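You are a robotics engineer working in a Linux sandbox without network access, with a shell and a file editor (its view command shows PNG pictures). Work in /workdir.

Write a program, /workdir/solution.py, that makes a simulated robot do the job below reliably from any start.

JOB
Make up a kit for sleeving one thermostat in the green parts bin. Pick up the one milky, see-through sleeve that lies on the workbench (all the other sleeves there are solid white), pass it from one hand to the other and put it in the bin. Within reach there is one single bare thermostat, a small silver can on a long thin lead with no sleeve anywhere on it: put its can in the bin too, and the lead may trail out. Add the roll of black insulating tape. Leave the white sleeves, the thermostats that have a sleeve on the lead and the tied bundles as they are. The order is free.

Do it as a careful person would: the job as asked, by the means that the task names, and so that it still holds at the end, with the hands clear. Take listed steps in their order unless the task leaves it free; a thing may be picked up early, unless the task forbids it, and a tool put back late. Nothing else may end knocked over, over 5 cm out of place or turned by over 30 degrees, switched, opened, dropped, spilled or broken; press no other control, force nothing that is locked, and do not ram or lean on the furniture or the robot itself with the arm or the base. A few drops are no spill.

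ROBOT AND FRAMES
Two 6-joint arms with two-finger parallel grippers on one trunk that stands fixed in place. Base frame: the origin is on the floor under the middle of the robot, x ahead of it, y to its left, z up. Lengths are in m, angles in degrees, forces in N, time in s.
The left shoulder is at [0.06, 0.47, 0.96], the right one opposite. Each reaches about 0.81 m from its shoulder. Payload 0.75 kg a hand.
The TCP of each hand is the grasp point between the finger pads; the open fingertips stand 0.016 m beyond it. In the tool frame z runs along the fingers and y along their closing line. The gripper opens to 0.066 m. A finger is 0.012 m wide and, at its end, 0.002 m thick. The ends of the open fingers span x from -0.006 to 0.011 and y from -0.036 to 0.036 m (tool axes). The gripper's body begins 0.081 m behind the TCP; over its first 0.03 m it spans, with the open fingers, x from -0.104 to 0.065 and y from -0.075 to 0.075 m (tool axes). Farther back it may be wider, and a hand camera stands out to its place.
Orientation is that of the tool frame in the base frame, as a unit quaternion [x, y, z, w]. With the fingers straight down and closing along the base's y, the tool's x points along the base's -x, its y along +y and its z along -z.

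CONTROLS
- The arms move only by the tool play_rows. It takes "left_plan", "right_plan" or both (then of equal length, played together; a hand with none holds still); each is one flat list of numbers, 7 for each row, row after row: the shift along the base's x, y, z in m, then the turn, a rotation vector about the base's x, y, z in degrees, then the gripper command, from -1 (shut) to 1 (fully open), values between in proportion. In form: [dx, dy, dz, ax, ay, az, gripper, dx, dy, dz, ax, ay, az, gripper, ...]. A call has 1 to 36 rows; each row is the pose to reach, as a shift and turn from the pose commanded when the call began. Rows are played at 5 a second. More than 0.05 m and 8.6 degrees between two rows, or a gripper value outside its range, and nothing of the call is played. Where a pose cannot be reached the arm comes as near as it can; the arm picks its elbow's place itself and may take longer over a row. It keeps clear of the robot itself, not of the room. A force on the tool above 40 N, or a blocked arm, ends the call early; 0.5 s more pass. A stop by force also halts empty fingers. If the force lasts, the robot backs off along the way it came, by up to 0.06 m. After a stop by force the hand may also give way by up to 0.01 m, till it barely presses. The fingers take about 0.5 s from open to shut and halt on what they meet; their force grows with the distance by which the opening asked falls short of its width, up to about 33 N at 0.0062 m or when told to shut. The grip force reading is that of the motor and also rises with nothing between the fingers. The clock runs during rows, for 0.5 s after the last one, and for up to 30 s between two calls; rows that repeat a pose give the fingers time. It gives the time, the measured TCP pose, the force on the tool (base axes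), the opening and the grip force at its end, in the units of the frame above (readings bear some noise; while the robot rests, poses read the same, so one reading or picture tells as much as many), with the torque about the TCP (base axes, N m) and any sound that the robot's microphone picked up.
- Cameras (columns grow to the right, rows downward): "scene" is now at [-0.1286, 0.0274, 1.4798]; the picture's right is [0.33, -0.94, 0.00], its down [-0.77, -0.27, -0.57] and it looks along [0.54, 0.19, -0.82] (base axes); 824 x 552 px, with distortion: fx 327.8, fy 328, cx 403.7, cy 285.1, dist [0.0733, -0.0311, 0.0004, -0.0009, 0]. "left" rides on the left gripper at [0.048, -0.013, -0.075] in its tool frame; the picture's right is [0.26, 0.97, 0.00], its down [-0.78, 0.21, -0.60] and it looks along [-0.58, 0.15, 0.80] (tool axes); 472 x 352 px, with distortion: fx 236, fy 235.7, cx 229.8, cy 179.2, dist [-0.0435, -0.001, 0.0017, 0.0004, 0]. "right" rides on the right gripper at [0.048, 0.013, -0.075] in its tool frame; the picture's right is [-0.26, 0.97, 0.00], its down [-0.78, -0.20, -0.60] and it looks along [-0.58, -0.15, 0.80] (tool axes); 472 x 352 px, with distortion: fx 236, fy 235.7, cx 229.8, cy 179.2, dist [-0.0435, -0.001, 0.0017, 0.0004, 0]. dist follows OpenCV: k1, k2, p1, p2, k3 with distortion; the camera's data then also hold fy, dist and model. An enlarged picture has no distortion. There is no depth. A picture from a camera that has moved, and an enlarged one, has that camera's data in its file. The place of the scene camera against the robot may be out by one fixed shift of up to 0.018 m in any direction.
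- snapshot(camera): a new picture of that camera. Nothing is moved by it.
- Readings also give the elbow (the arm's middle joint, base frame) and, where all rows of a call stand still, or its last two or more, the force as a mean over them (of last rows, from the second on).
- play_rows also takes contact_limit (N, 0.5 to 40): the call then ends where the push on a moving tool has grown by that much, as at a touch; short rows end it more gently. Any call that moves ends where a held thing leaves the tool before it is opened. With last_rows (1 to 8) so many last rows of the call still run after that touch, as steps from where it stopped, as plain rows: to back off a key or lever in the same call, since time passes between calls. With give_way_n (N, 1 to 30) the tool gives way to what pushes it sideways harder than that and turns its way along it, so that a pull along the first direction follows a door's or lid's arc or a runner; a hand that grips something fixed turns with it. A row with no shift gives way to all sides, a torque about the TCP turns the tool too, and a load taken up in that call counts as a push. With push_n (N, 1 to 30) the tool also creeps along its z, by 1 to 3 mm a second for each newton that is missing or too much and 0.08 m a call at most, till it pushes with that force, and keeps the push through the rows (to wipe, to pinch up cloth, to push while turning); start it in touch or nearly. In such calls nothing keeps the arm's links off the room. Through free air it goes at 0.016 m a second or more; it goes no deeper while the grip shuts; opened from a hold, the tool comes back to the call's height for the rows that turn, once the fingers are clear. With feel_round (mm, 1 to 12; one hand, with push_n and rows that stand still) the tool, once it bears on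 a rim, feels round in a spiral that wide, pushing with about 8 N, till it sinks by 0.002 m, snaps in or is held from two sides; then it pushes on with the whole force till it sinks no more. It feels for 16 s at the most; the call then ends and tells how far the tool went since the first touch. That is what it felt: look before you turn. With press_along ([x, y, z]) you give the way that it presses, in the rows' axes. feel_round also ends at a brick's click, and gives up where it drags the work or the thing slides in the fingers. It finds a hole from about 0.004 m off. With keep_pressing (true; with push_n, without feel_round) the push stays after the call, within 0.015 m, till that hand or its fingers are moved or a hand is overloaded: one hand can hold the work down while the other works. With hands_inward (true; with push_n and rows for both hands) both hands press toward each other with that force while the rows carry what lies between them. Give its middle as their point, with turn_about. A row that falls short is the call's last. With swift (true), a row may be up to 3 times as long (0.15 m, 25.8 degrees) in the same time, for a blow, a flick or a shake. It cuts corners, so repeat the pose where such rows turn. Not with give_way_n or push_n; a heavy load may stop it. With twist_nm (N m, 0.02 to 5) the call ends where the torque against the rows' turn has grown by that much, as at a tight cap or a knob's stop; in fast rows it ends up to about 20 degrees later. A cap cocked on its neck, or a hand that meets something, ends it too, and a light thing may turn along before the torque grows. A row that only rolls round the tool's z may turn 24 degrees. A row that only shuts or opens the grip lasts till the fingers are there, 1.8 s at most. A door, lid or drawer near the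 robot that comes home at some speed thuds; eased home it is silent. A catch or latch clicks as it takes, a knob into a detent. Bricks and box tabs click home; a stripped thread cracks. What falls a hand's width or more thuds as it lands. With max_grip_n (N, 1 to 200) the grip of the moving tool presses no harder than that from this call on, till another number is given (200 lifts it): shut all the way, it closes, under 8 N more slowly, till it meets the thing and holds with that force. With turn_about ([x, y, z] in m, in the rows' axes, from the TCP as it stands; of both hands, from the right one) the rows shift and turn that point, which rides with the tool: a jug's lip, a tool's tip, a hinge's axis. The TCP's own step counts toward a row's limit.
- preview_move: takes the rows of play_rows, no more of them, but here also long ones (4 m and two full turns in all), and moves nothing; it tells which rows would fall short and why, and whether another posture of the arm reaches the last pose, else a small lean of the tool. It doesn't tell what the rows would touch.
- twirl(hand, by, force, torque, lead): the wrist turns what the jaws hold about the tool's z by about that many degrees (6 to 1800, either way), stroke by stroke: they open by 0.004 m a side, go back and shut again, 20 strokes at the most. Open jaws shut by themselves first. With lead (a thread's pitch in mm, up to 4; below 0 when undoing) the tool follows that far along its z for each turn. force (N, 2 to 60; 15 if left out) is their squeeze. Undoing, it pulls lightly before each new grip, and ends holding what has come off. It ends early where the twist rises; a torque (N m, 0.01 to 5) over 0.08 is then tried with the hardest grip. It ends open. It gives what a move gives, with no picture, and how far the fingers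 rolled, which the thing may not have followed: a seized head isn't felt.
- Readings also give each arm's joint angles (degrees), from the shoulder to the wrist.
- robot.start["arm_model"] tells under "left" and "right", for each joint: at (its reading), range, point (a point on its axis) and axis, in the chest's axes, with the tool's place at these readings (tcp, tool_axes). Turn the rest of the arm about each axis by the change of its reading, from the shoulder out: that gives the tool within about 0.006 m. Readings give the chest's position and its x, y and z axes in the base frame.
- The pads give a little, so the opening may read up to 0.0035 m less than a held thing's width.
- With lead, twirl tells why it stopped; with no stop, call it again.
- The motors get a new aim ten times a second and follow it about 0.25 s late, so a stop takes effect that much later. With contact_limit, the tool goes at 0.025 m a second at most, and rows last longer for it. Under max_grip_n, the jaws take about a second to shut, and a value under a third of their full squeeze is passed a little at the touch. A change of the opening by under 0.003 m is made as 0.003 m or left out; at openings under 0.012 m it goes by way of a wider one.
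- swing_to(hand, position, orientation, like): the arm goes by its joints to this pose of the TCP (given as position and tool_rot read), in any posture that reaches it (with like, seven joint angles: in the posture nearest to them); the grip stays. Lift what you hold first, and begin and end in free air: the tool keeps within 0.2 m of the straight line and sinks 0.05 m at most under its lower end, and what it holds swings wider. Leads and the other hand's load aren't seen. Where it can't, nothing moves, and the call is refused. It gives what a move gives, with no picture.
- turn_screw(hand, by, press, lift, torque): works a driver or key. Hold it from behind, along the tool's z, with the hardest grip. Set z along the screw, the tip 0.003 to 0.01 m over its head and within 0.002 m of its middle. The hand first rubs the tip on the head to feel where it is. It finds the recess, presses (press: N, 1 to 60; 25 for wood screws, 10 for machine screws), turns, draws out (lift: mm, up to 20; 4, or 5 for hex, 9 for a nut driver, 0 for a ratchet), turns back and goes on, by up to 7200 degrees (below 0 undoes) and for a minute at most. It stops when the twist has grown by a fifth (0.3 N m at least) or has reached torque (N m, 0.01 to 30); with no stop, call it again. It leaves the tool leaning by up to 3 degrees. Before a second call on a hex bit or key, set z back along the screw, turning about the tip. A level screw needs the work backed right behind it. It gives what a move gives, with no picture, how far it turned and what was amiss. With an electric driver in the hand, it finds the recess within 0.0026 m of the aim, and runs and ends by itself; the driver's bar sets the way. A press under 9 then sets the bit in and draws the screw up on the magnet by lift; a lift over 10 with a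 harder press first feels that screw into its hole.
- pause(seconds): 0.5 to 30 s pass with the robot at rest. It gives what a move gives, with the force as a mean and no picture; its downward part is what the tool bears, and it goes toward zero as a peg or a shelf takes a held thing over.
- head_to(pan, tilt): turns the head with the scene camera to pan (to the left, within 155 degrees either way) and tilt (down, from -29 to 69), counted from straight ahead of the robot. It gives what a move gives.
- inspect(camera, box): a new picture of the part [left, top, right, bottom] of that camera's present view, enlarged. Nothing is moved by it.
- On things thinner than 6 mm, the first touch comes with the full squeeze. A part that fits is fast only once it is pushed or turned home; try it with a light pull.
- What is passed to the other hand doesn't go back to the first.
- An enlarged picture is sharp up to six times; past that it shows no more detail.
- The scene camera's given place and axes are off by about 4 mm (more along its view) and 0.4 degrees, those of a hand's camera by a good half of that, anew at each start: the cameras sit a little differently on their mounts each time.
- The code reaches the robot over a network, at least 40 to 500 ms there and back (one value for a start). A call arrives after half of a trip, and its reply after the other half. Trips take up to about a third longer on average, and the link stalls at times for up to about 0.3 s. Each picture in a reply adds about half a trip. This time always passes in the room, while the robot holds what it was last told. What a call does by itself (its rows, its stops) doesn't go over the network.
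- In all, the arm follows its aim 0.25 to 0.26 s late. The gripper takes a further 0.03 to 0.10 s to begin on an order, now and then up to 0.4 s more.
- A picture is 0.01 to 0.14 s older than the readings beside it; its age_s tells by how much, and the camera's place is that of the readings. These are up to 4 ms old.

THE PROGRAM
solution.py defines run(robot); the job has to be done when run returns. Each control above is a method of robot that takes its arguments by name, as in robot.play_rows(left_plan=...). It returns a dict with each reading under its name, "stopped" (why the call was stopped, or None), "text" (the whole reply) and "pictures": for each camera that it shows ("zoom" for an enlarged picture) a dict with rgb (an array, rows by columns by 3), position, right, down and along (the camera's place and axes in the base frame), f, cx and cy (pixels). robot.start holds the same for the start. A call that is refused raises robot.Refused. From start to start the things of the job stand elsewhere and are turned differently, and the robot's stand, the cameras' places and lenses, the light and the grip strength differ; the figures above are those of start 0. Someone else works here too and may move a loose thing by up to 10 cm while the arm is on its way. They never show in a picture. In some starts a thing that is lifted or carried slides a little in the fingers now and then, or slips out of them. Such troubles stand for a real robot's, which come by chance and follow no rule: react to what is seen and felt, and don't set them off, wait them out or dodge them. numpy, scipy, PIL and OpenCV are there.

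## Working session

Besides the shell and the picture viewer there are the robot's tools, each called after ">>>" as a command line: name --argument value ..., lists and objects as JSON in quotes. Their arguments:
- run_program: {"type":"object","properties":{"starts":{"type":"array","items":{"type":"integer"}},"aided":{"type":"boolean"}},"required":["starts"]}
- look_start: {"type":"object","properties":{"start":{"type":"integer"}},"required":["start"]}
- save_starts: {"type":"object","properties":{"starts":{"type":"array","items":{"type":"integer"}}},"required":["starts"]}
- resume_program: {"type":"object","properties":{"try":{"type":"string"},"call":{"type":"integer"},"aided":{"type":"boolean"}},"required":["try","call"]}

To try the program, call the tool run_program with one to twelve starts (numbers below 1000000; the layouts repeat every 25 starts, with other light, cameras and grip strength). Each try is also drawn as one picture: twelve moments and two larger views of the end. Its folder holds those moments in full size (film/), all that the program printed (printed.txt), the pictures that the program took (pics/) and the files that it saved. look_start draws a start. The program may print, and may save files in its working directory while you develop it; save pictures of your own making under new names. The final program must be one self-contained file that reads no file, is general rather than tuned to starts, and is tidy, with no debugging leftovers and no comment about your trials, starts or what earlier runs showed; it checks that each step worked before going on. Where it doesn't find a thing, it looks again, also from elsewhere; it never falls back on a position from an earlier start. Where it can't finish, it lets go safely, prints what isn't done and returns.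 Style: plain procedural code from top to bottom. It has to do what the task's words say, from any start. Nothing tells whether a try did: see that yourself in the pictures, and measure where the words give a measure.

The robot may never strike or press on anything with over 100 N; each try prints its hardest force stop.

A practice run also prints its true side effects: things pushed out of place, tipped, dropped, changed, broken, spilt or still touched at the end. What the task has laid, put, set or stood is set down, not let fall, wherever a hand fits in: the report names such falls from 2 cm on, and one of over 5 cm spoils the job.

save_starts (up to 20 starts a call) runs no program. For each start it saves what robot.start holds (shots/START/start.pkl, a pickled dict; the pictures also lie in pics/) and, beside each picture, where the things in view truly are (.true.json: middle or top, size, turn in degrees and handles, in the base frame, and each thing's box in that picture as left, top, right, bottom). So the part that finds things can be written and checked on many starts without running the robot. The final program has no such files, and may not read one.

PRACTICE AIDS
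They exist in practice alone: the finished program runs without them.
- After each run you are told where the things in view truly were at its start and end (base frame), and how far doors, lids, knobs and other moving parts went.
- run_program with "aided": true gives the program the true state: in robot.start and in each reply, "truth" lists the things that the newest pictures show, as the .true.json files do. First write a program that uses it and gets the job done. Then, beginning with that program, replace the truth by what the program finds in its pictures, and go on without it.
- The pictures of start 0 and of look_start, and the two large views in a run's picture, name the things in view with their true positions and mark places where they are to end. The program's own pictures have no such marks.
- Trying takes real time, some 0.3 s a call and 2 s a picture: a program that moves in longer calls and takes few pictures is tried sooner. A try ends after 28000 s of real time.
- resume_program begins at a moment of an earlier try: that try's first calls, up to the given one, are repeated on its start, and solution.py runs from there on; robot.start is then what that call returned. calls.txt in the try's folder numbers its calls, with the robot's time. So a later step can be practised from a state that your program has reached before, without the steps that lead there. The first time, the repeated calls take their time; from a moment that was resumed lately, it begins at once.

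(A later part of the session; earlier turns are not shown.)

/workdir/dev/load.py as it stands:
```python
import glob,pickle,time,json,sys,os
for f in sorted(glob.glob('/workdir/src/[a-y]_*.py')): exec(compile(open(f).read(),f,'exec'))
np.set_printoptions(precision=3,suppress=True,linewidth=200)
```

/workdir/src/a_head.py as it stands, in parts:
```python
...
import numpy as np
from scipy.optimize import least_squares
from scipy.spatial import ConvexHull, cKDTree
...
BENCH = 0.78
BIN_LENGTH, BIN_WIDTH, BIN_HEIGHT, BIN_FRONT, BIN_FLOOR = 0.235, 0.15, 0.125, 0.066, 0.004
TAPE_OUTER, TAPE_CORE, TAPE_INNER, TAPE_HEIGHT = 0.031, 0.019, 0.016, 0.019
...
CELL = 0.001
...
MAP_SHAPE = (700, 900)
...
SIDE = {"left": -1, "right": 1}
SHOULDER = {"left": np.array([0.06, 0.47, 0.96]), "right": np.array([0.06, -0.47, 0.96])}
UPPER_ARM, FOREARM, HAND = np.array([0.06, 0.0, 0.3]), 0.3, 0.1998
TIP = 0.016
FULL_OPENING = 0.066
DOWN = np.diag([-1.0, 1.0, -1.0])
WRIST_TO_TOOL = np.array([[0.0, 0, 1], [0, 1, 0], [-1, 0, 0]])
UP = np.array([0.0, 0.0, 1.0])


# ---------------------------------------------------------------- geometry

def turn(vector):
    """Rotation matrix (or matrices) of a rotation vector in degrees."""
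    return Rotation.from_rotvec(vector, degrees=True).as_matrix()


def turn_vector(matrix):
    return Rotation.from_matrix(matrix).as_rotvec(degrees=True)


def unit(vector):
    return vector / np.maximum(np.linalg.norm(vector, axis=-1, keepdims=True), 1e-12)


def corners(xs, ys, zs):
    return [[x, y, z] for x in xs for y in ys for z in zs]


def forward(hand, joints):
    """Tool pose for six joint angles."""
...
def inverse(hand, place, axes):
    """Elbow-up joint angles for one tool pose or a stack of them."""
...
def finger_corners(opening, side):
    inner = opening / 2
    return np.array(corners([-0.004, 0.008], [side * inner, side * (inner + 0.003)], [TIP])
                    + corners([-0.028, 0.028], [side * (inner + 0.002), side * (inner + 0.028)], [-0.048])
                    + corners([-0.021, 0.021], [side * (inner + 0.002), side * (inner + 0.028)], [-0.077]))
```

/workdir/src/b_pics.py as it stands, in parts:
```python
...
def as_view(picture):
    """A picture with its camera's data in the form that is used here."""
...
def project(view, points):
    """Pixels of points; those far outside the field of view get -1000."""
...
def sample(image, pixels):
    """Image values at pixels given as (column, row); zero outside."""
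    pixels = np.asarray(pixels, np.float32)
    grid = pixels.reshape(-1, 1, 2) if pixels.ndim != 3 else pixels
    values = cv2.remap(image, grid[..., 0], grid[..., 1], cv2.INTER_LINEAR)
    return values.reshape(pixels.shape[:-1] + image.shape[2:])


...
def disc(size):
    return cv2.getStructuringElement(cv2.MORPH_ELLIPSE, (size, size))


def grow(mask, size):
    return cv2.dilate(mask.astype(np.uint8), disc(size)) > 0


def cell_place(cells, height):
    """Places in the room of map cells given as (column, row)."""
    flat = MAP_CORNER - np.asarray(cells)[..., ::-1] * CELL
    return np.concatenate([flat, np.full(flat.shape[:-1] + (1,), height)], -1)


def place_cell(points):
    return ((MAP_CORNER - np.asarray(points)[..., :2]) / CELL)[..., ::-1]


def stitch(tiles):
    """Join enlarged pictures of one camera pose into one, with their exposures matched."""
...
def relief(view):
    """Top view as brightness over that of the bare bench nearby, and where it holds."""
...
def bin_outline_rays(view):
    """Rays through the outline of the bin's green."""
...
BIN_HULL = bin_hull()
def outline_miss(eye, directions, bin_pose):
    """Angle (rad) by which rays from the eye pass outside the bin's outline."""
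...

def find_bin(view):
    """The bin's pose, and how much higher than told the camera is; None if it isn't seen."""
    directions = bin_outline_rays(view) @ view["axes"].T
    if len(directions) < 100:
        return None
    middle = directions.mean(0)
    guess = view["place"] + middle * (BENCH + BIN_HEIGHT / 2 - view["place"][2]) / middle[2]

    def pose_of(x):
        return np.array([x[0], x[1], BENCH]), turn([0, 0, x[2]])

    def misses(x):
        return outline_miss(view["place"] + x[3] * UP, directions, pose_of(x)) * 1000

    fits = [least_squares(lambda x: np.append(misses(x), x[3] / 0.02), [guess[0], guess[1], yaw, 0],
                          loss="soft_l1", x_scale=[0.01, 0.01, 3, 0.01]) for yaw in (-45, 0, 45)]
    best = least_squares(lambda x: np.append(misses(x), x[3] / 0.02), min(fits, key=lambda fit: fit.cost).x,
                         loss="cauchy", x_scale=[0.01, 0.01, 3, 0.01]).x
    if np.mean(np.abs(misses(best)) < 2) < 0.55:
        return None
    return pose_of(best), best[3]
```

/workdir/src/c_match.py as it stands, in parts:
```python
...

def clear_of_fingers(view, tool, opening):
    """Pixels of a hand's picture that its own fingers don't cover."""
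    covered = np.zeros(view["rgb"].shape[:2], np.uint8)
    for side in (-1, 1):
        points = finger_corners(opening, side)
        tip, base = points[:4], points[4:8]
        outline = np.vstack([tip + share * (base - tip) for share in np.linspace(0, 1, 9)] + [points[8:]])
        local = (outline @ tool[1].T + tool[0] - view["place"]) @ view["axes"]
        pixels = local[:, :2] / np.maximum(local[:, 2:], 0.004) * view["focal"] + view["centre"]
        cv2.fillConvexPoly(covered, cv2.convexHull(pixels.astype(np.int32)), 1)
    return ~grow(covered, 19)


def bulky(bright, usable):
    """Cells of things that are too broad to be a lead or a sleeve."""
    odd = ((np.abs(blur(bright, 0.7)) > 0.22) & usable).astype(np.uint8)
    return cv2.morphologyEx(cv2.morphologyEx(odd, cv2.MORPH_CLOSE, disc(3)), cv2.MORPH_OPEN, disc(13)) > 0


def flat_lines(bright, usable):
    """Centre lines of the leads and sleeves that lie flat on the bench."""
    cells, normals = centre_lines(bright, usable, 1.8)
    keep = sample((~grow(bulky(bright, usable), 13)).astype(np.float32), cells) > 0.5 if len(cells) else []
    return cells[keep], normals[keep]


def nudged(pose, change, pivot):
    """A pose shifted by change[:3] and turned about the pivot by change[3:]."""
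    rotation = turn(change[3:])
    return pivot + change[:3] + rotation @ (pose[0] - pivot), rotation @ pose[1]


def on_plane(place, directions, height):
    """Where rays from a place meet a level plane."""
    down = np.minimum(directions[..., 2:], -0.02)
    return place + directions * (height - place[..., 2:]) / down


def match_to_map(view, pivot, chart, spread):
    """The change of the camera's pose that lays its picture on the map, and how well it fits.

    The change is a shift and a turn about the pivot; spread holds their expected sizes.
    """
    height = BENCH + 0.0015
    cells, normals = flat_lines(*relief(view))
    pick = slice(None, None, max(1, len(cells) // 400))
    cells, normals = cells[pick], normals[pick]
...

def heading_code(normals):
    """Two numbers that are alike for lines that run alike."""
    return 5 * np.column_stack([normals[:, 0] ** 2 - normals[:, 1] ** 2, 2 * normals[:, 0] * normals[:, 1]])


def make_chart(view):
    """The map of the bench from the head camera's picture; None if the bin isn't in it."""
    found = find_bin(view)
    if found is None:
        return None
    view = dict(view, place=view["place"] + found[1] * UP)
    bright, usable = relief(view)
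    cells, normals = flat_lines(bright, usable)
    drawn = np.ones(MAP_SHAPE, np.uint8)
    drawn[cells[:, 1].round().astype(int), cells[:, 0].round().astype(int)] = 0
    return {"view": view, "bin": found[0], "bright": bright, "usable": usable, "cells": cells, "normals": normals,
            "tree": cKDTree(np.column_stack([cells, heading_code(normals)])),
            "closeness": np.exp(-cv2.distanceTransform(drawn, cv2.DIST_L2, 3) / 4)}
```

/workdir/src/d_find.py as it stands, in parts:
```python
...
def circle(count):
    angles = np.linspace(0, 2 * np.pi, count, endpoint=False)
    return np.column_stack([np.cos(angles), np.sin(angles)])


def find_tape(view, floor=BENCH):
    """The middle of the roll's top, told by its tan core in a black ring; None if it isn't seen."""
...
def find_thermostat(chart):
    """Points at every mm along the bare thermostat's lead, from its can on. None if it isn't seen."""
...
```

```bash
cd /workdir; python3 - <<'E'
import pickle,scipy
s=pickle.load(open('shots/0/start.pkl','rb'))
for h in ('left','right'):
    m=s['arm_model'][h]
    print(m['range'],m['at'])
E
cat dev/base.py | head -60
```

```text
[[-175.0, 175.0], [-104.0, 70.0], [0.0, 0.0], [2.0, 178.0], [-175.0, 175.0], [-105.0, 126.0], [-175.0, 175.0]] [49.99, 6.42, 0.0, 76.03, -0.02, 98.29, 49.89]
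[[-175.0, 175.0], [-104.0, 70.0], [0.0, 0.0], [2.0, 178.0], [-175.0, 175.0], [-105.0, 126.0], [-175.0, 175.0]] [60.86, 21.02, 0.0, 55.14, 0.18, 104.57, 60.75]
import numpy as np, pickle, cv2
from scipy.spatial.transform import Rotation as Rot
DOWN=np.array([[-1.,0,0],[0,1,0],[0,0,-1]])
def rv(v): return Rot.from_rotvec(np.radians(v)).as_matrix()
def pose(r,h): return np.array(r[h+'_position'],float),Rot.from_quat(r[h+'_tool_rot']).as_matrix()
LOG=[]
S={}
def keep(tag,r,show=True):
    LOG.append((tag,r))
    if 'left_position' in r: S['r']=r
    return r
def brief(r,h):
    return f"t={r['clock']} p={r[h+'_position']} F={r[h+'_ft_force']} o={r[h+'_opening']} g={r[h+'_grip_force']} q={r[h+'_joint angles']} stop={r['stopped']}"
def move(robot,h,p,R,g=1,step=0.03,astep=6,hold=1,**kw):
    p0,R0=pose(S['r'],h)
    d=np.array(p)-p0; w=np.degrees(Rot.from_matrix(R@R0.T).as_rotvec())
    n=int(max(1,np.ceil(np.linalg.norm(d)/step),np.ceil(np.linalg.norm(w)/astep)))
    rows=[list(d*i/n)+list(w*i/n)+[g] for i in list(range(1,n+1))+[n]*hold]
    r=keep('move',robot.play_rows(**{h+'_plan':[float(x) for row in rows for x in row]},**kw))
    p1,R1=pose(r,h)
    print(h,'err mm',np.round((p1-p)*1000,1),'deg',np.round(np.degrees(Rot.from_matrix(R1@R.T).as_rotvec()),1),brief(r,h))
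    return r
def lean(az,a,roll=0):
    # tool leaning by a toward azimuth az, tool -x toward az, then rolled about its z
    return rv([0,0,az])@rv([0,-a,0])@DOWN@rv([0,0,roll])
def proj(P,pic):
    P=np.atleast_2d(P)-pic['position']
    x=P@pic['right'];y=P@pic['down'];z=P@pic['along']
    x=x/z;y=y/z
    if 'dist' in pic:
        k1,k2,p1,p2,k3=pic['dist'];r2=x*x+y*y;s=1+k1*r2+k2*r2*r2+k3*r2**3
        x,y=x*s+2*p1*x*y+p2*(r2+2*x*x),y*s+p1*(r2+2*y*y)+2*p2*x*y
    return np.c_[pic['f']*x+pic['cx'],pic.get('fy',pic['f'])*y+pic['cy']]
```

```bash
cd /workdir; python3 - <<'E'
s=open('src/c_match.py').read()
a=s.index('def clear_of_fingers'); b=s.index('def bulky')
s=s[:a]+'''def clear_of_fingers(view, tool, opening):
    """Pixels of a hand's picture that its own fingers don't cover."""
    covered = np.zeros(view["rgb"].shape[:2], np.uint8)
    for side in (-1, 1):
        points = finger_corners(opening, side)
        for part in (points[:8], points[4:]):
            local = (part @ tool[1].T + tool[0] - view["place"]) @ view["axes"]
            pixels = local[:, :2] / np.maximum(local[:, 2:], 0.004) * view["focal"] + view["centre"]
            cv2.fillConvexPoly(covered, cv2.convexHull(pixels.astype(np.int32)), 1)
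    return ~grow(covered, 19)


'''+s[b:]
a=s.index('def match_to_map'); b=s.index('def heading_code')
s=s[:a]+'''def match_to_map(view, pivot, chart, doubt):
    """Find the change of the camera's pose that lays its picture on the map.

    The change is a shift and a turn about the pivot, and doubt is its covariance. Returns the
    change, the doubt that is left, and which points of the lines and of the bin's outline fit.
    """
    height = BENCH + 0.0015
    cells, normals = flat_lines(*relief(view))
    pick = slice(None, None, max(1, len(cells) // 400))
    cells, normals = cells[pick], normals[pick]
    points = cell_place(cells, height)
    line_rays = unit(points - view["place"]) @ view["axes"]
    reach = np.linalg.norm(points - view["place"], axis=1)
    slack = 0.5 + 1.5 * reach ** 2 / (view["place"][2] - height) / view["focal"][0] / CELL
    rim_rays = bin_outline_rays(view)
    pose = view["place"], view["axes"]
    root = np.linalg.cholesky(doubt)

    def line_cells(guess):
        place, axes = nudged(pose, root @ guess, pivot)
        return place_cell(on_plane(place, line_rays @ axes.T, height))

    def rim_misses(guess):
        place, axes = nudged(pose, root @ guess, pivot)
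        return outline_miss(place, rim_rays @ axes.T, chart["bin"]) * view["focal"][0] / 1.5

    def pair(guess):
        found = line_cells(guess)
        nearest = chart["tree"].query(np.column_stack([found, heading_code(normals)]))[1]
        return nearest, np.linalg.norm(found - chart["cells"][nearest], axis=1)

    def misses(guess, nearest, paired):
        across = np.sum((line_cells(guess) - chart["cells"][nearest]) * chart["normals"][nearest], 1)
        return np.concatenate([(across / slack)[paired], rim_misses(guess)])

    def refine(guess):
        for gate in (10, 6, 3, 2):
            nearest, gap = pair(guess)
            paired = gap < gate * slack
            for _ in range(2):
                miss = misses(guess, nearest, paired)
                slope = np.column_stack([misses(guess + step, nearest, paired) - miss
                                         for step in np.eye(6) * 0.01]) * 100
                weight = 0.1 / (1 + (3 * miss / gate) ** 2) ** 2
                left = np.linalg.inv(slope.T @ (slope * weight[:, None]) + np.eye(6))
                guess = guess - left @ (slope.T @ (weight * miss) + guess)
        lines, rim = pair(guess)[1] / slack, np.abs(rim_misses(guess))
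        merit = np.exp(-np.concatenate([lines, rim]) ** 2 / 4).sum() - 3 * guess @ guess
        return merit, root @ guess, root @ left @ root.T, lines < 2, rim < 2

    starts = [np.zeros(6)]
    if len(line_rays) > 20:
        trials = np.random.default_rng(0).normal(size=(6000, 6))
        changes = trials @ root.T
        rotations = turn(changes[:, 3:])
        places = pivot + changes[:, :3] + rotations @ (pose[0] - pivot)
        some = slice(None, None, max(1, len(line_rays) // 100))
        found = on_plane(places[:, None], line_rays[some] @ np.swapaxes(rotations @ pose[1], 1, 2), height)
        closeness = sample(chart["closeness"], place_cell(found)) @ (1 / slack[some])
        starts += list(trials[np.argsort(-closeness)[:12]])
    return max((refine(start) for start in starts), key=lambda result: result[0])[1:]


'''+s[b:]
a=s.index('def make_chart')
s=s[:a]+'''def make_chart(view, lift=None):
    """The map of the bench from the head camera's picture; None if the bin isn't in it."""
    found = find_bin(view, lift)
    if found is None:
        return None
    view = dict(view, place=view["place"] + found[1] * UP)
    bright, usable = relief(view)
    cells, normals = flat_lines(bright, usable)
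    drawn = np.ones(MAP_SHAPE, np.uint8)
    drawn[cells[:, 1].round().astype(int), cells[:, 0].round().astype(int)] = 0
    heights = np.where(bulky(bright, usable), 0.02, np.where(bright > 0.3, 0.005, 0.0))
    return {"view": view, "bin": found[0], "lift": found[1], "bright": bright, "usable": usable,
            "cells": cells, "normals": normals, "heights": heights.astype(np.float32),
            "tree": cKDTree(np.column_stack([cells, heading_code(normals)])),
            "closeness": np.exp(-cv2.distanceTransform(drawn, cv2.DIST_L2, 3) / 4)}
'''
open('src/c_match.py','w').write(s)
s=open('src/b_pics.py').read()
a=s.index('def find_bin')
s=s[:a]+'''def find_bin(view, lift=None):
    """The bin's pose, and the lift by which the camera is higher than told; None if it isn't seen."""
    directions = bin_outline_rays(view) @ view["axes"].T
    if len(directions) < 100:
        return None
    middle = directions.mean(0)
    guess = view["place"] + middle * (BENCH + BIN_HEIGHT / 2 - view["place"][2]) / middle[2]
    usual, leeway = (0.0, 0.02) if lift is None else (lift, 0.00002)

    def pose_of(x):
        return np.array([x[0], x[1], BENCH]), turn([0, 0, x[2]])

    def misses(x):
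        eye = view["place"] + (usual + x[3] * leeway) * UP
        return np.append(outline_miss(eye, directions, pose_of(x)) * 1000, x[3])

    scale = [0.01, 0.01, 3, 0.5]
    fits = [least_squares(misses, [guess[0], guess[1], yaw, 0], loss="soft_l1", x_scale=scale)
            for yaw in (-45, 0, 45)]
    best = least_squares(misses, min(fits, key=lambda fit: fit.cost).x, loss="cauchy", x_scale=scale).x
    if np.mean(np.abs(misses(best)) < 2) < 0.55:
        return None
    return pose_of(best), usual + best[3] * leeway
'''
open('src/b_pics.py','w').write(s)
s=open('src/a_head.py').read()
s=s.replace("from scipy.optimize import least_squares","from scipy.optimize import differential_evolution, least_squares")
s=s.replace('''UP = np.array([0.0, 0.0, 1.0])
''','''UP = np.array([0.0, 0.0, 1.0])
WRIST_REACH = 0.592
JOINTS_LOW = np.array([-170, -95, 8, -100, 20, -165])
JOINTS_HIGH = np.array([170, 65, 170, 100, 120, 165])
PARKED = {"left": np.array([0.25, 0.46, 1.1]), "right": np.array([0.25, -0.44, 1.1])}

# How far a hand may be from where it is read: six joint offsets, a shift and a turn.
FIRST_DOUBT = np.array([1, 1, 1, 3, 3, 3, 0.012, 0.012, 0.007, 0.7, 0.7, 0.7])
DOUBT_PER_LOOK = np.array([0.1, 0.1, 0.1, 0.3, 0.3, 0.3, 0.002, 0.002, 0.0015, 0.5, 0.5, 0.5])
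''')
open('src/a_head.py','w').write(s)
E
cat > src/e_arm.py <<'E'


# ---------------------------------------------------------------- moving the arms

def read_pose(job, hand):
    reading = job["reading"]
    return np.array(reading[hand + "_position"]), Rotation.from_quat(reading[hand + "_tool_rot"]).as_matrix()


def opening_of(job, hand):
    return job["reading"][hand + "_opening"]


def true_pose(hand, error, joints):
    """Where on the map the tool is when its joints read so."""
    place, axes = forward(hand, joints + error[:6])
    return place + error[6:9], turn(error[9:]) @ axes


def tool_now(job, hand):
    return true_pose(hand, job[hand]["error"], inverse(hand, *read_pose(job, hand)))


def joints_for(job, hand, place, axes):
    """The joint readings at which the tool has this pose on the map."""
    error = job[hand]["error"]
    return inverse(hand, place - error[6:9], turn(-error[9:]) @ axes) - error[:6]


def command_for(hand, joints, way):
    """The pose to command so that the soft joints, moving this way, come to rest at these angles."""
    place, axes = forward(hand, joints)
    out = np.linalg.norm((place - HAND * axes[:, 2] - SHOULDER[hand])[:2]) / 0.55
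    friction = np.array([0.15, 0.47 + 0.7 * out, 0.4, 0.12, 0.2, 0.17])
    sag = np.array([0, 1.72 * out, 0.28, 0, 0.15 * np.hypot(axes[0, 2], axes[1, 2]), 0])
    return forward(hand, joints + way * friction - sag)


def take_bearings(job, hand):
    """Start the arm's bookkeeping afresh from where it rests."""
    joints = inverse(hand, *read_pose(job, hand))
    job[hand].update(joints=joints, way=np.zeros(6), trim=np.zeros(6), command=command_for(hand, joints, np.zeros(6)))


def track_through(hand, stops, step):
    """Joint angles at small steps (m, and as many times 200 degrees) through these stops."""
    track = []
    for start, end in zip(stops, stops[1:]):
        poses = [forward(hand, joints) for joints in np.linspace(start, end, 9)]
        longest = max(max(np.linalg.norm(b[0] - a[0]), np.linalg.norm(turn_vector(b[1] @ a[1].T)) / 200)
                      for a, b in zip(poses, poses[1:]))
        track += list(np.linspace(start, end, int(8 * longest / step) + 2)[1:])
    return track


def move(job, routes, step=0.022, touching=False):
    """Take each hand through its list of joint angles and let it settle; False if it was stopped."""
    tracks = {hand: track_through(hand, [job[hand]["joints"], *route], step) for hand, route in routes.items()}
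    count = max(len(track) for track in tracks.values()) + 3
    for first in range(0, count, 36):
        plans = {}
        for hand, track in tracks.items():
            arm, rows = job[hand], []
            origin = arm["command"]
            for row in range(first, min(first + 36, count)):
                joints = track[min(row, len(track) - 1)]
                change = joints - arm["joints"]
                arm.update(joints=joints, way=np.where(np.abs(change) > 0.03, np.sign(change), arm["way"]))
                place, axes = command_for(hand, joints, arm["way"])
                arm["command"] = place + arm["trim"][:3], turn(arm["trim"][3:]) @ axes
                rows += [*(arm["command"][0] - origin[0]), *turn_vector(arm["command"][1] @ origin[1].T), arm["grip"]]
            plans[hand + "_plan"] = [float(value) for value in rows]
        job["reading"] = job["robot"].play_rows(**plans)
        if job["reading"]["stopped"]:
            print("STOPPED", job["reading"]["stopped"], job["reading"]["clock"])  # DEV
            for hand in tracks:
                take_bearings(job, hand)
            return False
    for hand in tracks:
        wanted, got = forward(hand, job[hand]["joints"]), read_pose(job, hand)
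        note("move", hand, job["reading"]["clock"], (got[0] - wanted[0]) * 1000, turn_vector(got[1] @ wanted[1].T), opening_of(job, hand), touching)  # DEV
        if not touching:
            job[hand]["trim"] += 0.6 * np.concatenate([wanted[0] - got[0], turn_vector(wanted[1] @ got[1].T)])
    return True


def move_to(job, hand, *poses, step=0.022, touching=False):
    return move(job, {hand: [joints_for(job, hand, *pose) for pose in poses]}, step, touching)


def set_grip(job, hand, opening):
    """Open or shut the fingers, and give the opening that they come to."""
    job[hand]["grip"] = float(np.clip(2 * opening / FULL_OPENING - 1, -1, 1))
    job["reading"] = job["robot"].play_rows(**{hand + "_plan": ([0.0] * 6 + [job[hand]["grip"]]) * 3})
    note("grip", hand, job["reading"]["clock"], opening, opening_of(job, hand), job["reading"][hand + "_grip_force"], job["reading"]["stopped"])  # DEV
    return opening_of(job, hand)


def look(job, hand):
    """Take the hand's picture and correct the hand's place by it. Returns the view, placed on the map."""
    arm = job[hand]
    given = as_view(job["robot"].snapshot(camera=hand)["pictures"][hand])
    read = read_pose(job, hand)
    joints = inverse(hand, *read)

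    def placed():
        tool = true_pose(hand, arm["error"], joints)
        rotation = tool[1] @ read[1].T
        view = dict(given, place=tool[0] + rotation @ (given["place"] - read[0]), axes=rotation @ given["axes"])
        return tool, dict(view, usable=clear_of_fingers(view, tool, opening_of(job, hand)))

    def change_from(tool, other):
        return np.concatenate([other[0] - tool[0], turn_vector(other[1] @ tool[1].T)])

    tool, view = placed()
    slope = np.column_stack([change_from(tool, true_pose(hand, arm["error"] + step, joints))
                             for step in np.eye(12) * 0.001]) * 1000
    arm["doubt"] = arm["doubt"] + np.diag(DOUBT_PER_LOOK ** 2)
    doubt = slope @ arm["doubt"] @ slope.T
    change, doubt_left, lines, rim = match_to_map(view, tool[0], job["chart"], doubt)
    matched = lines.sum() + rim.sum() > max(60, 0.5 * (len(lines) + len(rim)))
    if matched:
        gain = arm["doubt"] @ slope.T @ np.linalg.inv(doubt)
        arm["error"] = arm["error"] + gain @ change
        arm["error"][6:] += change_from(true_pose(hand, arm["error"], joints), nudged(tool, change, tool[0]))
        arm["doubt"] = arm["doubt"] - gain @ (doubt - doubt_left) @ gain.T
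    note("look", hand, matched, change[:3] * 1000, change[3:], np.sqrt(np.diag(doubt_left))[:3] * 1000, f"{lines.sum()}/{len(lines)} {rim.sum()}/{len(rim)}")  # DEV
    keep_view(job, hand, placed())  # DEV
    return dict(placed()[1], matched=matched, rim=rim)
E
cat > src/f_plan.py <<'E'


# ---------------------------------------------------------------- planning

def along_edges(points, step=0.009):
    """Points along the edges of the hull of these corners."""
    points = np.array(points, float)
    hull = ConvexHull(points)
    edges = {tuple(sorted(np.delete(face, k))) for i, face in enumerate(hull.simplices)
             for k, j in enumerate(hull.neighbors[i]) if hull.equations[i, :3] @ hull.equations[j, :3] < 0.9999}
    return np.vstack([points] + [np.linspace(points[a], points[b], int(np.linalg.norm(points[a] - points[b]) / step) + 2)[1:-1]
                                 for a, b in edges])


def hand_shape(hand, opening):
    """Points on the outside of the gripper, in the tool frame."""
    side = SIDE[hand]
    rail = corners([-0.021, 0.021], [-0.076, 0.076], [-0.077, -0.1]) + corners([-0.036, 0.036], [-0.015, 0.015], [-0.097])
    bracket = [[x, y, z] for x, z in ((-0.036, -0.085), (-0.104, -0.096), (-0.117, -0.122), (-0.077, -0.14), (-0.03, -0.137))
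               for y in (-0.021, 0.021)]
    camera = corners([0.03, 0.069], [side * 0.005, side * 0.026], [-0.075, -0.098])
    wrist = corners([-0.027, 0.027], [-0.027, 0.027], [-0.11, -0.225])
    fingers = [finger_corners(opening, -1), finger_corners(opening, 1)]
    return np.vstack([along_edges(part) for part in (rail, bracket, camera, wrist, *fingers)]).astype(np.float32)


def bin_distances():
    """Distance to the bin's walls on a 2 mm grid over one half of it."""
    x, y, wall = BIN_LENGTH / 2, BIN_WIDTH / 2, 0.004
    boxes = [([-x, y - wall, 0], [x, y, BIN_HEIGHT]), ([x - wall, -y, 0], [x, y, BIN_HEIGHT]),
             ([x - 0.02, -y, 0.1], [x, y, 0.118]), ([-x - 0.003, -y, 0], [wall - x, y, BIN_FRONT]),
             ([-x, y - 0.013, 0], [wall - x, y, BIN_HEIGHT])]
    grid = np.ix_(np.arange(-85, 86) * 0.002, np.arange(65) * 0.002, np.arange(90) * 0.002)
    return np.min([np.sqrt(sum(np.maximum(np.maximum(a - axis, axis - b), 0) ** 2 for axis, a, b in zip(grid, low, high)))
                   for low, high in boxes], 0).astype(np.float32)


BIN_DISTANCES = bin_distances()


def carried(shape, place, axes):
    """A shape's points for one tool pose or a stack of them."""
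    return shape @ np.swapaxes(axes, -1, -2) + place[..., None, :]


def in_bin_frame(job, points):
    place, axes = job["chart"]["bin"]
    return (points - place) @ axes


def bin_gap(job, points):
    """The least distance of each set of points from the bin's walls."""
    local = in_bin_frame(job, points) / 0.002
    x, y, z = local[..., 0] + 85.5, np.abs(local[..., 1]) + 0.5, local[..., 2] + 0.5
    return BIN_DISTANCES[x.clip(0, 170).astype(int), y.clip(0, 64).astype(int), z.clip(0, 89).astype(int)].min(-1)


def short_of(value, least):
    return np.maximum(least - value, 0)


def overreach(job, hand, place, axes):
    """By how much (m) a pose is beyond the arm's reach or the range of its joints."""
    error = job[hand]["error"]
    wrist = place - error[6:9] - HAND * (turn(-error[9:]) @ axes)[..., 2] - SHOULDER[hand]
    joints = joints_for(job, hand, place, axes)
    return (short_of(WRIST_REACH, np.linalg.norm(wrist, axis=-1))
            + 0.002 * (short_of(joints, JOINTS_LOW) + short_of(JOINTS_HIGH, joints)).sum(-1))


def leaning(forward_lean, left_lean, spin):
    """Tool axes: pointing down, spun about the vertical, then leant so that the fingers point ahead and left."""
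    zero = 0 * spin
    return turn(np.stack([left_lean, -forward_lean, zero], -1)) @ turn(np.stack([zero, zero, spin], -1)) @ DOWN


def backed(pose, distance):
    """The pose drawn back along the fingers."""
    return pose[0] - distance * pose[1][..., 2], pose[1]


def raised(job, hand, pose, rise):
    """The pose lifted, and drawn toward the shoulder as far as the reach demands."""
    place = pose[0] + np.asarray(rise)[..., None] * UP
    wrist = place - job[hand]["error"][6:9] - HAND * pose[1][..., 2] - SHOULDER[hand]
    out = np.linalg.norm(wrist[..., :2], axis=-1, keepdims=True)
    most = np.sqrt(np.maximum(WRIST_REACH ** 2 - wrist[..., 2:] ** 2, 0.01))
    return place - short_of(most, out) * wrist * [1, 1, 0] / out, pose[1]


def search(cost, bounds, tries=2):
    """The values within the bounds for which the cost is lowest, and that cost."""
    best = min((differential_evolution(cost, bounds, vectorized=True, updating="deferred", seed=seed, popsize=12,
                                       maxiter=90, tol=0, atol=0.0002, polish=False) for seed in range(tries)),
               key=lambda result: result.fun)
    return best.x, best.fun


def travel(job, hand, goal, step=0.022):
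    """Go to a pose by the lowest route that keeps hand and load off the bin and the bench."""
    arm = job[hand]
    shape = np.vstack([hand_shape(hand, opening_of(job, hand)), arm["load"]])
    start = true_pose(hand, arm["error"], arm["joints"])

    def room(pose):
        points = carried(shape, *pose)
        return min(bin_gap(job, points), (points[:, 2].min() - BENCH) / 2)

    needed = min(0.018, room(start) - 0.002, room(goal) - 0.002)
    for height in BENCH + np.arange(0, 0.3, 0.02):
        poses = [raised(job, hand, pose, height - pose[0][2]) for pose in (start, goal) if pose[0][2] < height]
        route = [joints_for(job, hand, *pose) for pose in poses + [goal]]
        track = track_through(hand, [arm["joints"], *route], 0.012)
        if all(room(true_pose(hand, arm["error"], joints)) >= needed for joints in track):
            break
    note("travel", hand, height - BENCH, needed)  # DEV
    return move(job, {hand: route}, step)
E
cat > dev/devhooks.py <<'E'
import pickle, time
NOTES = open("notes.txt", "w")
VIEWS = []
def note(*items):
    def fmt(x):
        if isinstance(x, np.ndarray): return np.array2string(x, precision=3 if np.abs(x).max() < 1.0 else 1, suppress_small=True, max_line_width=200)
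        if isinstance(x, (float, np.floating)): return "%.4g" % x
        return str(x)
    print(*[fmt(x) for x in items], file=NOTES, flush=True)
def keep_view(job, hand, placed):
    tool, v = placed
    ch = job["chart"]
    im = v["rgb"][..., ::-1].astype("u1").copy(); im[~v["usable"], 0] = 110
    for u in project(v, cell_place(ch["cells"][::3], BENCH + .0015)): cv2.circle(im, tuple(int(n) for n in u.round()), 0, (0, 0, 255))
    P = BIN_HULL[0] @ ch["bin"][1].T + ch["bin"][0]
    for a, b, _, _ in BIN_HULL[1]:
        for u in project(v, np.linspace(P[a], P[b], 30)): cv2.circle(im, tuple(int(n) for n in u.round()), 0, (0, 255, 255))
    VIEWS.append(hand)
    cv2.imwrite("look%02d.jpg" % len(VIEWS), im)
    note("   -> look%02d" % len(VIEWS), tool[0])
def peek(job, point, name, focal=1700):
    v = zoom_on(job, np.asarray(point), focal)
    cv2.imwrite(name + ".jpg", v["rgb"][..., ::-1].astype("u1"))
E
cat > build.py <<'E'
import glob,sys,re
final='final' in sys.argv
parts=[open(f).read() for f in sorted(glob.glob('src/[a-y]_*.py'))]
main=[a for a in sys.argv[1:] if a.endswith('.py')] or ['src/z_run.py']
text=''.join(parts)+('' if final else '\n\n'+open('dev/devhooks.py').read())+open(main[0]).read()
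if final: text=''.join(l for l in text.splitlines(True) if '# DEV' not in l)
open('solution.py','w').write(text)
compile(text,'solution.py','exec'); print(len(text.splitlines()),'lines')
E
```

```text
(no output)
```

```bash
cd /workdir; python3 - <<'E'
s=open('src/f_plan.py').read()
s+='''

def clutter_map(job, spared, size):
    """Heights of the things on the bench, a little enlarged, without what lies round the spared points."""
    heights = job["chart"]["heights"].copy()
    for cell in place_cell(spared):
        cv2.circle(heights, (int(cell[0]), int(cell[1])), int(size / CELL), 0, -1)
    return cv2.dilate(heights, disc(7))


def grasp_fault(job, hand, pose, shape, clutter):
    """By how much (m) grasp poses are out of reach, or too near the bin or other things."""
    points = carried(shape, *pose)
    cells = place_cell(points).astype(int)
    heights = clutter[cells[..., 1].clip(0, MAP_SHAPE[0] - 1), cells[..., 0].clip(0, MAP_SHAPE[1] - 1)]
    crowding = np.where(heights > 0, short_of(points[..., 2] - BENCH, heights + 0.003), 0).max(-1)
    hover = backed(pose, 0.06)
    return (overreach(job, hand, *pose) + overreach(job, hand, *hover) + 0.2 * crowding
            + short_of(np.minimum(bin_gap(job, points), bin_gap(job, carried(shape, *hover))), 0.01))


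def grasp_pose(tip, closing, lean):
    """Tool poses with the fingertips at tip, closing along a level line and leant about it."""
    axes = np.stack([np.cross(closing, -UP), closing, -UP + 0 * closing], -1)
    axes = turn(closing * np.asarray(lean)[..., None]) @ axes
    return tip - axes @ [0.002, 0, TIP], axes


def placing_pose(job, values):
    place, axes = job["chart"]["bin"]
    return place + np.moveaxis(values[:3], 0, -1) @ axes.T, leaning(*values[3:6])


def placing_cost(job, hand, pose, shape, load):
    """How high the load is at these poses in the bin, plus a heavy charge for whatever is amiss."""
    body, held = carried(shape, *pose), carried(load, *pose)
    local = in_bin_frame(job, held)
    room = bin_gap(job, body)
    fault = (overreach(job, hand, *pose) + short_of(body[..., 2].min(-1), BENCH + BIN_FLOOR + 0.002)
             + short_of(local[..., 2].min(-1), BIN_FLOOR)
             + short_of([BIN_LENGTH / 2 - 0.014, BIN_WIDTH / 2 - 0.014], np.abs(local[..., :2]).max(-2)).sum(-1))
    for rise in (0.035, 0.08):
        above = raised(job, hand, pose, rise)
        room = np.minimum(room, bin_gap(job, carried(shape, *above)))
        fault += short_of(bin_gap(job, carried(load, *above)), 0.008)
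    height = (local[..., 2].mean(-1) + local[..., 2].min(-1)) / 2
    return height + 0.5 * short_of(room, 0.016) + 10 * (fault + short_of(room, 0.008))


def plan_placing(job, hand):
    """The pose in the bin at which what the hand holds comes lowest."""
    shape = hand_shape(hand, opening_of(job, hand) + RELEASE)
    values, cost = search(lambda x: placing_cost(job, hand, placing_pose(job, x), shape, job[hand]["load"]), PLACINGS)
    note("placing", hand, cost, values * [1000, 1000, 1000, 1, 1, 1])  # DEV
    return placing_pose(job, values) if cost < 0.1 else None


def tape_shape(top):
    rim = np.column_stack([TAPE_OUTER * circle(12), np.zeros(12)])
    return top + np.vstack([rim, rim - TAPE_HEIGHT * UP])


def in_tool_frame(points, pose):
    return (points - pose[0][..., None, :]) @ pose[1]


def tape_grasp(top, bearing, flip, lean):
    """Poses with one finger in the roll's hole and one outside its wall."""
    outward = turn(np.multiply.outer(bearing, UP))[..., 0]
    place, axes = grasp_pose(top + 0.0215 * outward - 0.006 * UP, outward * np.where(flip > 0, 1, -1)[..., None], lean)
    return place + 0.006 * axes[..., 2], axes


def plan_tape(job, hand, top):
    """The grasp of the tape from which this hand can set it down lowest, and its cost."""
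    open_shape, shut_shape = hand_shape(hand, TAPE_OPENING), hand_shape(hand, TAPE_OUTER - TAPE_INNER + RELEASE)
    sight = unit(top - job["chart"]["view"]["place"])
    clutter = clutter_map(job, [top - TAPE_HEIGHT * UP, top + sight * TAPE_HEIGHT / -sight[2]], TAPE_OUTER + 0.004)

    def cost(x):
        grasp = tape_grasp(top, *x[6:])
        load = in_tool_frame(tape_shape(top), grasp)
        return (10 * grasp_fault(job, hand, grasp, open_shape, clutter) + 0.0002 * np.abs(x[8])
                + placing_cost(job, hand, placing_pose(job, x), shut_shape, load))

    values, least = search(cost, PLACINGS + [(-180, 180), (-1, 1), (-25, 25)], tries=3)
    note("tape plan", hand, least, values * [1000, 1000, 1000, 1, 1, 1, 1, 1, 1])  # DEV
    return least, hand, values[6:]
'''
open('src/f_plan.py','w').write(s)
s=open('src/a_head.py').read()
s=s.replace('''
# How far a hand may be''','''
# Finger openings (m): to go round each thing, and by how much more to let go.
TAPE_OPENING, SLEEVE_OPENING, LEAD_OPENING, RELEASE = 0.035, 0.02, 0.016, 0.01

# Bounds for poses in the bin: place in its frame, leans ahead and to the left, and spin.
PLACINGS = [(-0.1, 0.06), (-0.05, 0.05), (0.01, 0.13), (0, 60), (-35, 35), (-180, 180)]

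# How far a hand may be''')
open('src/a_head.py','w').write(s)
E
cat >> dev/load.py <<'E'
def note(*a): print(*[np.round(x,3) if isinstance(x,(float,np.ndarray,np.floating)) else x for x in a])
def fake_job(f):
    D=pickle.load(open(f,'rb'))
    ch=make_chart(stitch([as_view(p) for p in D['tiles']]))
    off=ch['bin'][0]-D['b']-[.58,-.02,.78]
    job={'chart':ch,'reading':{'left_opening':0.,'right_opening':0.}}
    for h in SIDE: job[h]={'error':np.r_[np.zeros(6),off,np.zeros(3)],'load':np.zeros((0,3))}
    return job
LOGS=['runs/006_start0/log.pkl']+['runs/007_start%d/log.pkl'%n for n in (10,14,11,3)]
E
cat > dev/t7.py <<'E'
exec(open('dev/load.py').read())
np.set_printoptions(precision=1)
for f in LOGS:
    job=fake_job(f);print(f)
    top=find_tape(job['chart']['view'])
    for h in SIDE:
        t=time.time();plan_tape(job,h,top);print('  %.1fs'%(time.time()-t))
E
python3 dev/t7.py
```

```text
runs/006_start0/log.pkl
tape plan left 0.031 [ -39.1  -33.6   64.1   36.8  -18.  -126.6   47.8    0.4   -2. ]
  3.9s
tape plan right 1.02 [-35.2  30.   59.3  29.4  11.1  96.  161.7  -0.2  25. ]
  3.8s
runs/007_start10/log.pkl
tape plan left 0.025 [-50.1  24.   55.4  30.7  10.5 102.5  38.1  -0.2   6.9]
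  3.8s
tape plan right 1.952 [-49.8   3.8  65.2  32.5  12.   49.  164.2  -0.1  25. ]
  3.9s
runs/007_start14/log.pkl
tape plan left 0.042 [-68.6  23.6  78.   47.3  -3.9 -89.7  94.    0.8  -0.6]
  4.2s
tape plan right 0.177 [-40.4  18.9  46.5  12.7   7.3  83.2 157.5  -0.6  25. ]
  4.2s
runs/007_start11/log.pkl
tape plan left 0.053 [ -75.8   12.5   90.3   55.9  -21.2 -100.3  142.6    0.4    0. ]
  3.7s
tape plan right 0.019 [ -49.7  -27.6   36.     5.4  -16.  -104.7  176.9    0.7  -19.2]
  3.8s
runs/007_start3/log.pkl
tape plan left 0.04 [-63.2  -2.   73.5  41.3 -11.7  86.6 111.4  -0.4  -3.6]
  3.8s
tape plan right 1.78 [-45.8   5.9  63.8  34.7  12.9  50.  159.   -0.6  25. ]
  4.0s
```

```bash
cd /workdir; cat > src/g_steps.py <<'E'


# ---------------------------------------------------------------- looking over the bench

def zoom_on(job, point, focal=1700):
    """An enlarged picture of the head camera round a point."""
    overview = job["overview"]
    half = np.array(overview["rgb"].shape[1::-1]) * overview["focal"][0] / focal / 2
    middle = np.clip(project(overview, point), half, overview["rgb"].shape[1::-1] - half)
    box = [int(n) for n in (*(middle - half), *(middle + half))]
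    return as_view(job["robot"].inspect(camera="scene", box=box)["pictures"]["zoom"])


def park(job, hands=("left", "right")):
    """Take the hands up and out to the sides, clear of the work and of the head camera's view."""
    routes = {}
    for hand in hands:
        now = true_pose(hand, job[hand]["error"], job[hand]["joints"])
        routes[hand] = [joints_for(job, hand, *raised(job, hand, now, max(BENCH + 0.22 - now[0][2], 0))),
                        inverse(hand, PARKED[hand], DOWN)]
    return move(job, routes, step=0.028)


def survey(job):
    """Map the bench with the hands out of the way."""
    park(job)
    if job["overview"] is None:
        job["reading"] = job["robot"].head_to(pan=6, tilt=45)
        job["overview"] = as_view(job["robot"].snapshot(camera="scene")["pictures"]["scene"])
    tiles = [zoom_on(job, np.array([x, y, BENCH])) for x, y in ((0.46, 0.27), (0.46, -0.08), (0.74, 0.3), (0.74, -0.09))]
    job["chart"] = make_chart(stitch(tiles), job["chart"] and job["chart"]["lift"])


def calibrate(job, hand):
    """Find out where a hand truly is, by two looks at the bench beside the bin."""
    corner = job["chart"]["bin"][0]
    looks = {"left": [([-0.18, 0.18, 0.22], (5, 0, 0)), ([-0.14, 0.14, 0.2], (15, -10, -50))],
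             "right": [([-0.22, -0.1, 0.27], (12, 12, 30)), ([-0.16, 0.03, 0.23], (15, 28, 70))]}[hand]
    for offset, angles in looks:
        travel(job, hand, (corner + offset, leaning(*np.array(angles, float))))
        look(job, hand)


# ---------------------------------------------------------------- taking and setting down

def set_down(job, hand):
    """Carry what the hand holds into the bin, lower it and let go."""
    arm = job[hand]
    pose = plan_placing(job, hand)
    lowest = carried(arm["load"], *pose)[:, 2].min()
    rise = BENCH + BIN_HEIGHT + 0.02 - lowest
    travel(job, hand, raised(job, hand, pose, rise))
    look(job, hand)
    way_in = [raised(job, hand, pose, height) for height in np.linspace(rise, 0, 5)]
    move_to(job, hand, *way_in, step=0.012)
    peek(job, pose[0], "in_bin%d" % len(VIEWS), 1300)  # DEV
    set_grip(job, hand, opening_of(job, hand) + RELEASE + 0.002)
    arm["load"] = np.zeros((0, 3))
    move_to(job, hand, *way_in[::-1], step=0.015)
    look(job, hand)


def take_tape(job):
    top = find_tape(job["chart"]["view"])
    _, hand, how = min(plan_tape(job, hand, top) for hand in SIDE)
    set_grip(job, hand, TAPE_OPENING)
    for distance in (0.09, 0.04):
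        travel(job, hand, backed(tape_grasp(top, *how), distance))
        seen = find_tape(look(job, hand))
        note("tape seen", None if seen is None else (seen - top) * 1000)  # DEV
    grasp = tape_grasp(top, *how)
    move_to(job, hand, backed(grasp, 0.03), grasp, step=0.008)
    peek(job, top, "tape_grasp")  # DEV
    set_grip(job, hand, 0)
    job[hand]["load"] = in_tool_frame(tape_shape(top), grasp)
    move_to(job, hand, raised(job, hand, grasp, 0.05), step=0.012)
    return hand
E
cat > dev/x1.py <<'E'


def new_job(robot):
    job = {"robot": robot, "reading": robot.start, "overview": None, "chart": None}
    for hand in SIDE:
        job[hand] = {"grip": 1.0, "error": np.zeros(12), "doubt": np.diag(FIRST_DOUBT ** 2), "load": np.zeros((0, 3))}
        take_bearings(job, hand)
    return job

def run(robot):
    job = new_job(robot)
    survey(job)
    for hand in ("left",):
        calibrate(job, hand)
    set_down(job, take_tape(job))
    # lead pinch
    hand = "left"
    lead = find_thermostat(job["chart"])
    clutter = clutter_map(job, lead[15:70:3], 0.004)
    shape = hand_shape(hand, LEAD_OPENING)
    k = 35
    t = unit(lead[k + 6] - lead[k - 6])
    best = None
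    for flip in (1, -1):
        for lean in np.arange(-50, 51, 2.0):
            pose = grasp_pose(lead[k] * [1, 1, 0] + BENCH * UP, flip * np.cross(UP, t), lean)
            c = 10 * grasp_fault(job, hand, pose, shape, clutter) + 0.0002 * abs(lean)
            if best is None or c < best[0]: best = c, flip, lean, pose
    note("lead", *best[:3])
    pose = best[3]
    set_grip(job, hand, LEAD_OPENING)
    for d in (0.09, 0.04):
        travel(job, hand, backed(pose, d)); look(job, hand)
    move_to(job, hand, backed(pose, 0.02), pose, (pose[0] - 0.002 * UP, pose[1]), step=0.006, touching=True)
    look(job, hand)
    peek(job, lead[k], "lead_grasp")
    set_grip(job, hand, 0)
    for i, rise in enumerate((0.03, 0.08, 0.14, 0.2)):
        up = raised(job, hand, pose, rise)
        move_to(job, hand, up, step=0.012)
        peek(job, up[0] - 0.05 * UP, "lead_up%d" % i, 1300)
    job[hand]["load"] = in_tool_frame(up[0] + np.array(corners([-.03, .03], [-.03, .03], [-.05, -.03])), up)
    set_down(job, hand)
    park(job)
    peek(job, job["chart"]["bin"][0] + [0.05, .1, 0], "end", 1000)
E
python3 build.py dev/x1.py
```

```text
1061 lines
```

>>> run_program --starts '[0]'

```text
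start 0: the program ran to its end; ended at 120 s after 55 calls; force stops 0; side effects: none; picture: runs/008_start0/film.png
truly, at the start (base frame, m): milky sleeve middle [0.524, 0.14, 0.782], turned -90.0 degrees; green parts bin middle [0.58, -0.02, 0.842], turned -90.0 degrees; thermostat middle [0.617, 0.164, 0.789], turned -104.0 degrees; insulating tape middle [0.456, 0.133, 0.789], turned -114.0 degrees; half-sleeved thermostat middle [0.402, 0.071, 0.789], turned 4.0 degrees; sleeved thermostat middle [0.438, 0.227, 0.789], turned -102.0 degrees; lead wire middle [0.39, 0.303, 0.782]; half-fitted sleeve middle [0.382, 0.313, 0.782], turned 84.0 degrees; sleeved thermostat middle [0.472, 0.243, 0.789], turned -82.0 degrees; sleeved thermostat middle [0.463, 0.286, 0.789], turned -76.0 degrees; fitted sleeve middle [0.491, 0.225, 0.785], turned 5.0 degrees; sleeved thermostat middle [0.489, 0.272, 0.789], turned -130.0 degrees; sleeved thermostat middle [0.451, 0.33, 0.789], turned -90.0 degrees; fitted sleeve middle [0.526, 0.253, 0.785], turned 12.0 degrees; fitted sleeve middle [0.537, 0.248, 0.788], turned -20.0 degrees; fitted sleeve middle [0.517, 0.29, 0.785], turned 0.0 degrees
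truly, at the end (base frame, m): milky sleeve middle [0.524, 0.14, 0.782], turned -90.0 degrees; green parts bin middle [0.58, -0.02, 0.843], turned -90.0 degrees; thermostat middle [0.627, 0.162, 0.79], turned -98.0 degrees; insulating tape middle [0.532, -0.05, 0.793], turned 125.0 degrees; wide sleeve bundle middle [0.428, -0.328, 0.809], turned -90.0 degrees; half-fitted sleeve middle [0.382, 0.313, 0.782], turned 84.0 degrees; lead wire middle [0.39, 0.303, 0.782]; sleeved thermostat middle [0.451, 0.33, 0.789], turned -90.0 degrees; sleeved thermostat middle [0.463, 0.286, 0.789], turned -76.0 degrees; sleeve middle [0.52, 0.483, 0.782], turned -44.0 degrees; sleeve middle [0.524, 0.462, 0.782], turned 132.0 degrees; sleeve middle [0.518, 0.389, 0.782], turned -157.0 degrees; fitted sleeve middle [0.504, 0.322, 0.785], turned -13.0 degrees; sleeved thermostat middle [0.438, 0.227, 0.789], turned -102.0 degrees; sleeved thermostat middle [0.489, 0.272, 0.789], turned -130.0 degrees; sleeve middle [0.547, 0.482, 0.784], turned -40.0 degrees
[ 0.98208556 -0.08965598  0.        ] can 0.92 around 0.40 117 False 0.46
[0.63690284 0.17664046 0.        ] can 1.00 around 0.07 284 False 0.89
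[0.44962892 0.13872169 0.        ] can 0.78 around 0.44 656 False 0.29
[0.40233772 0.09401202 0.        ] can 0.77 around 0.06 373 True 0.71
```

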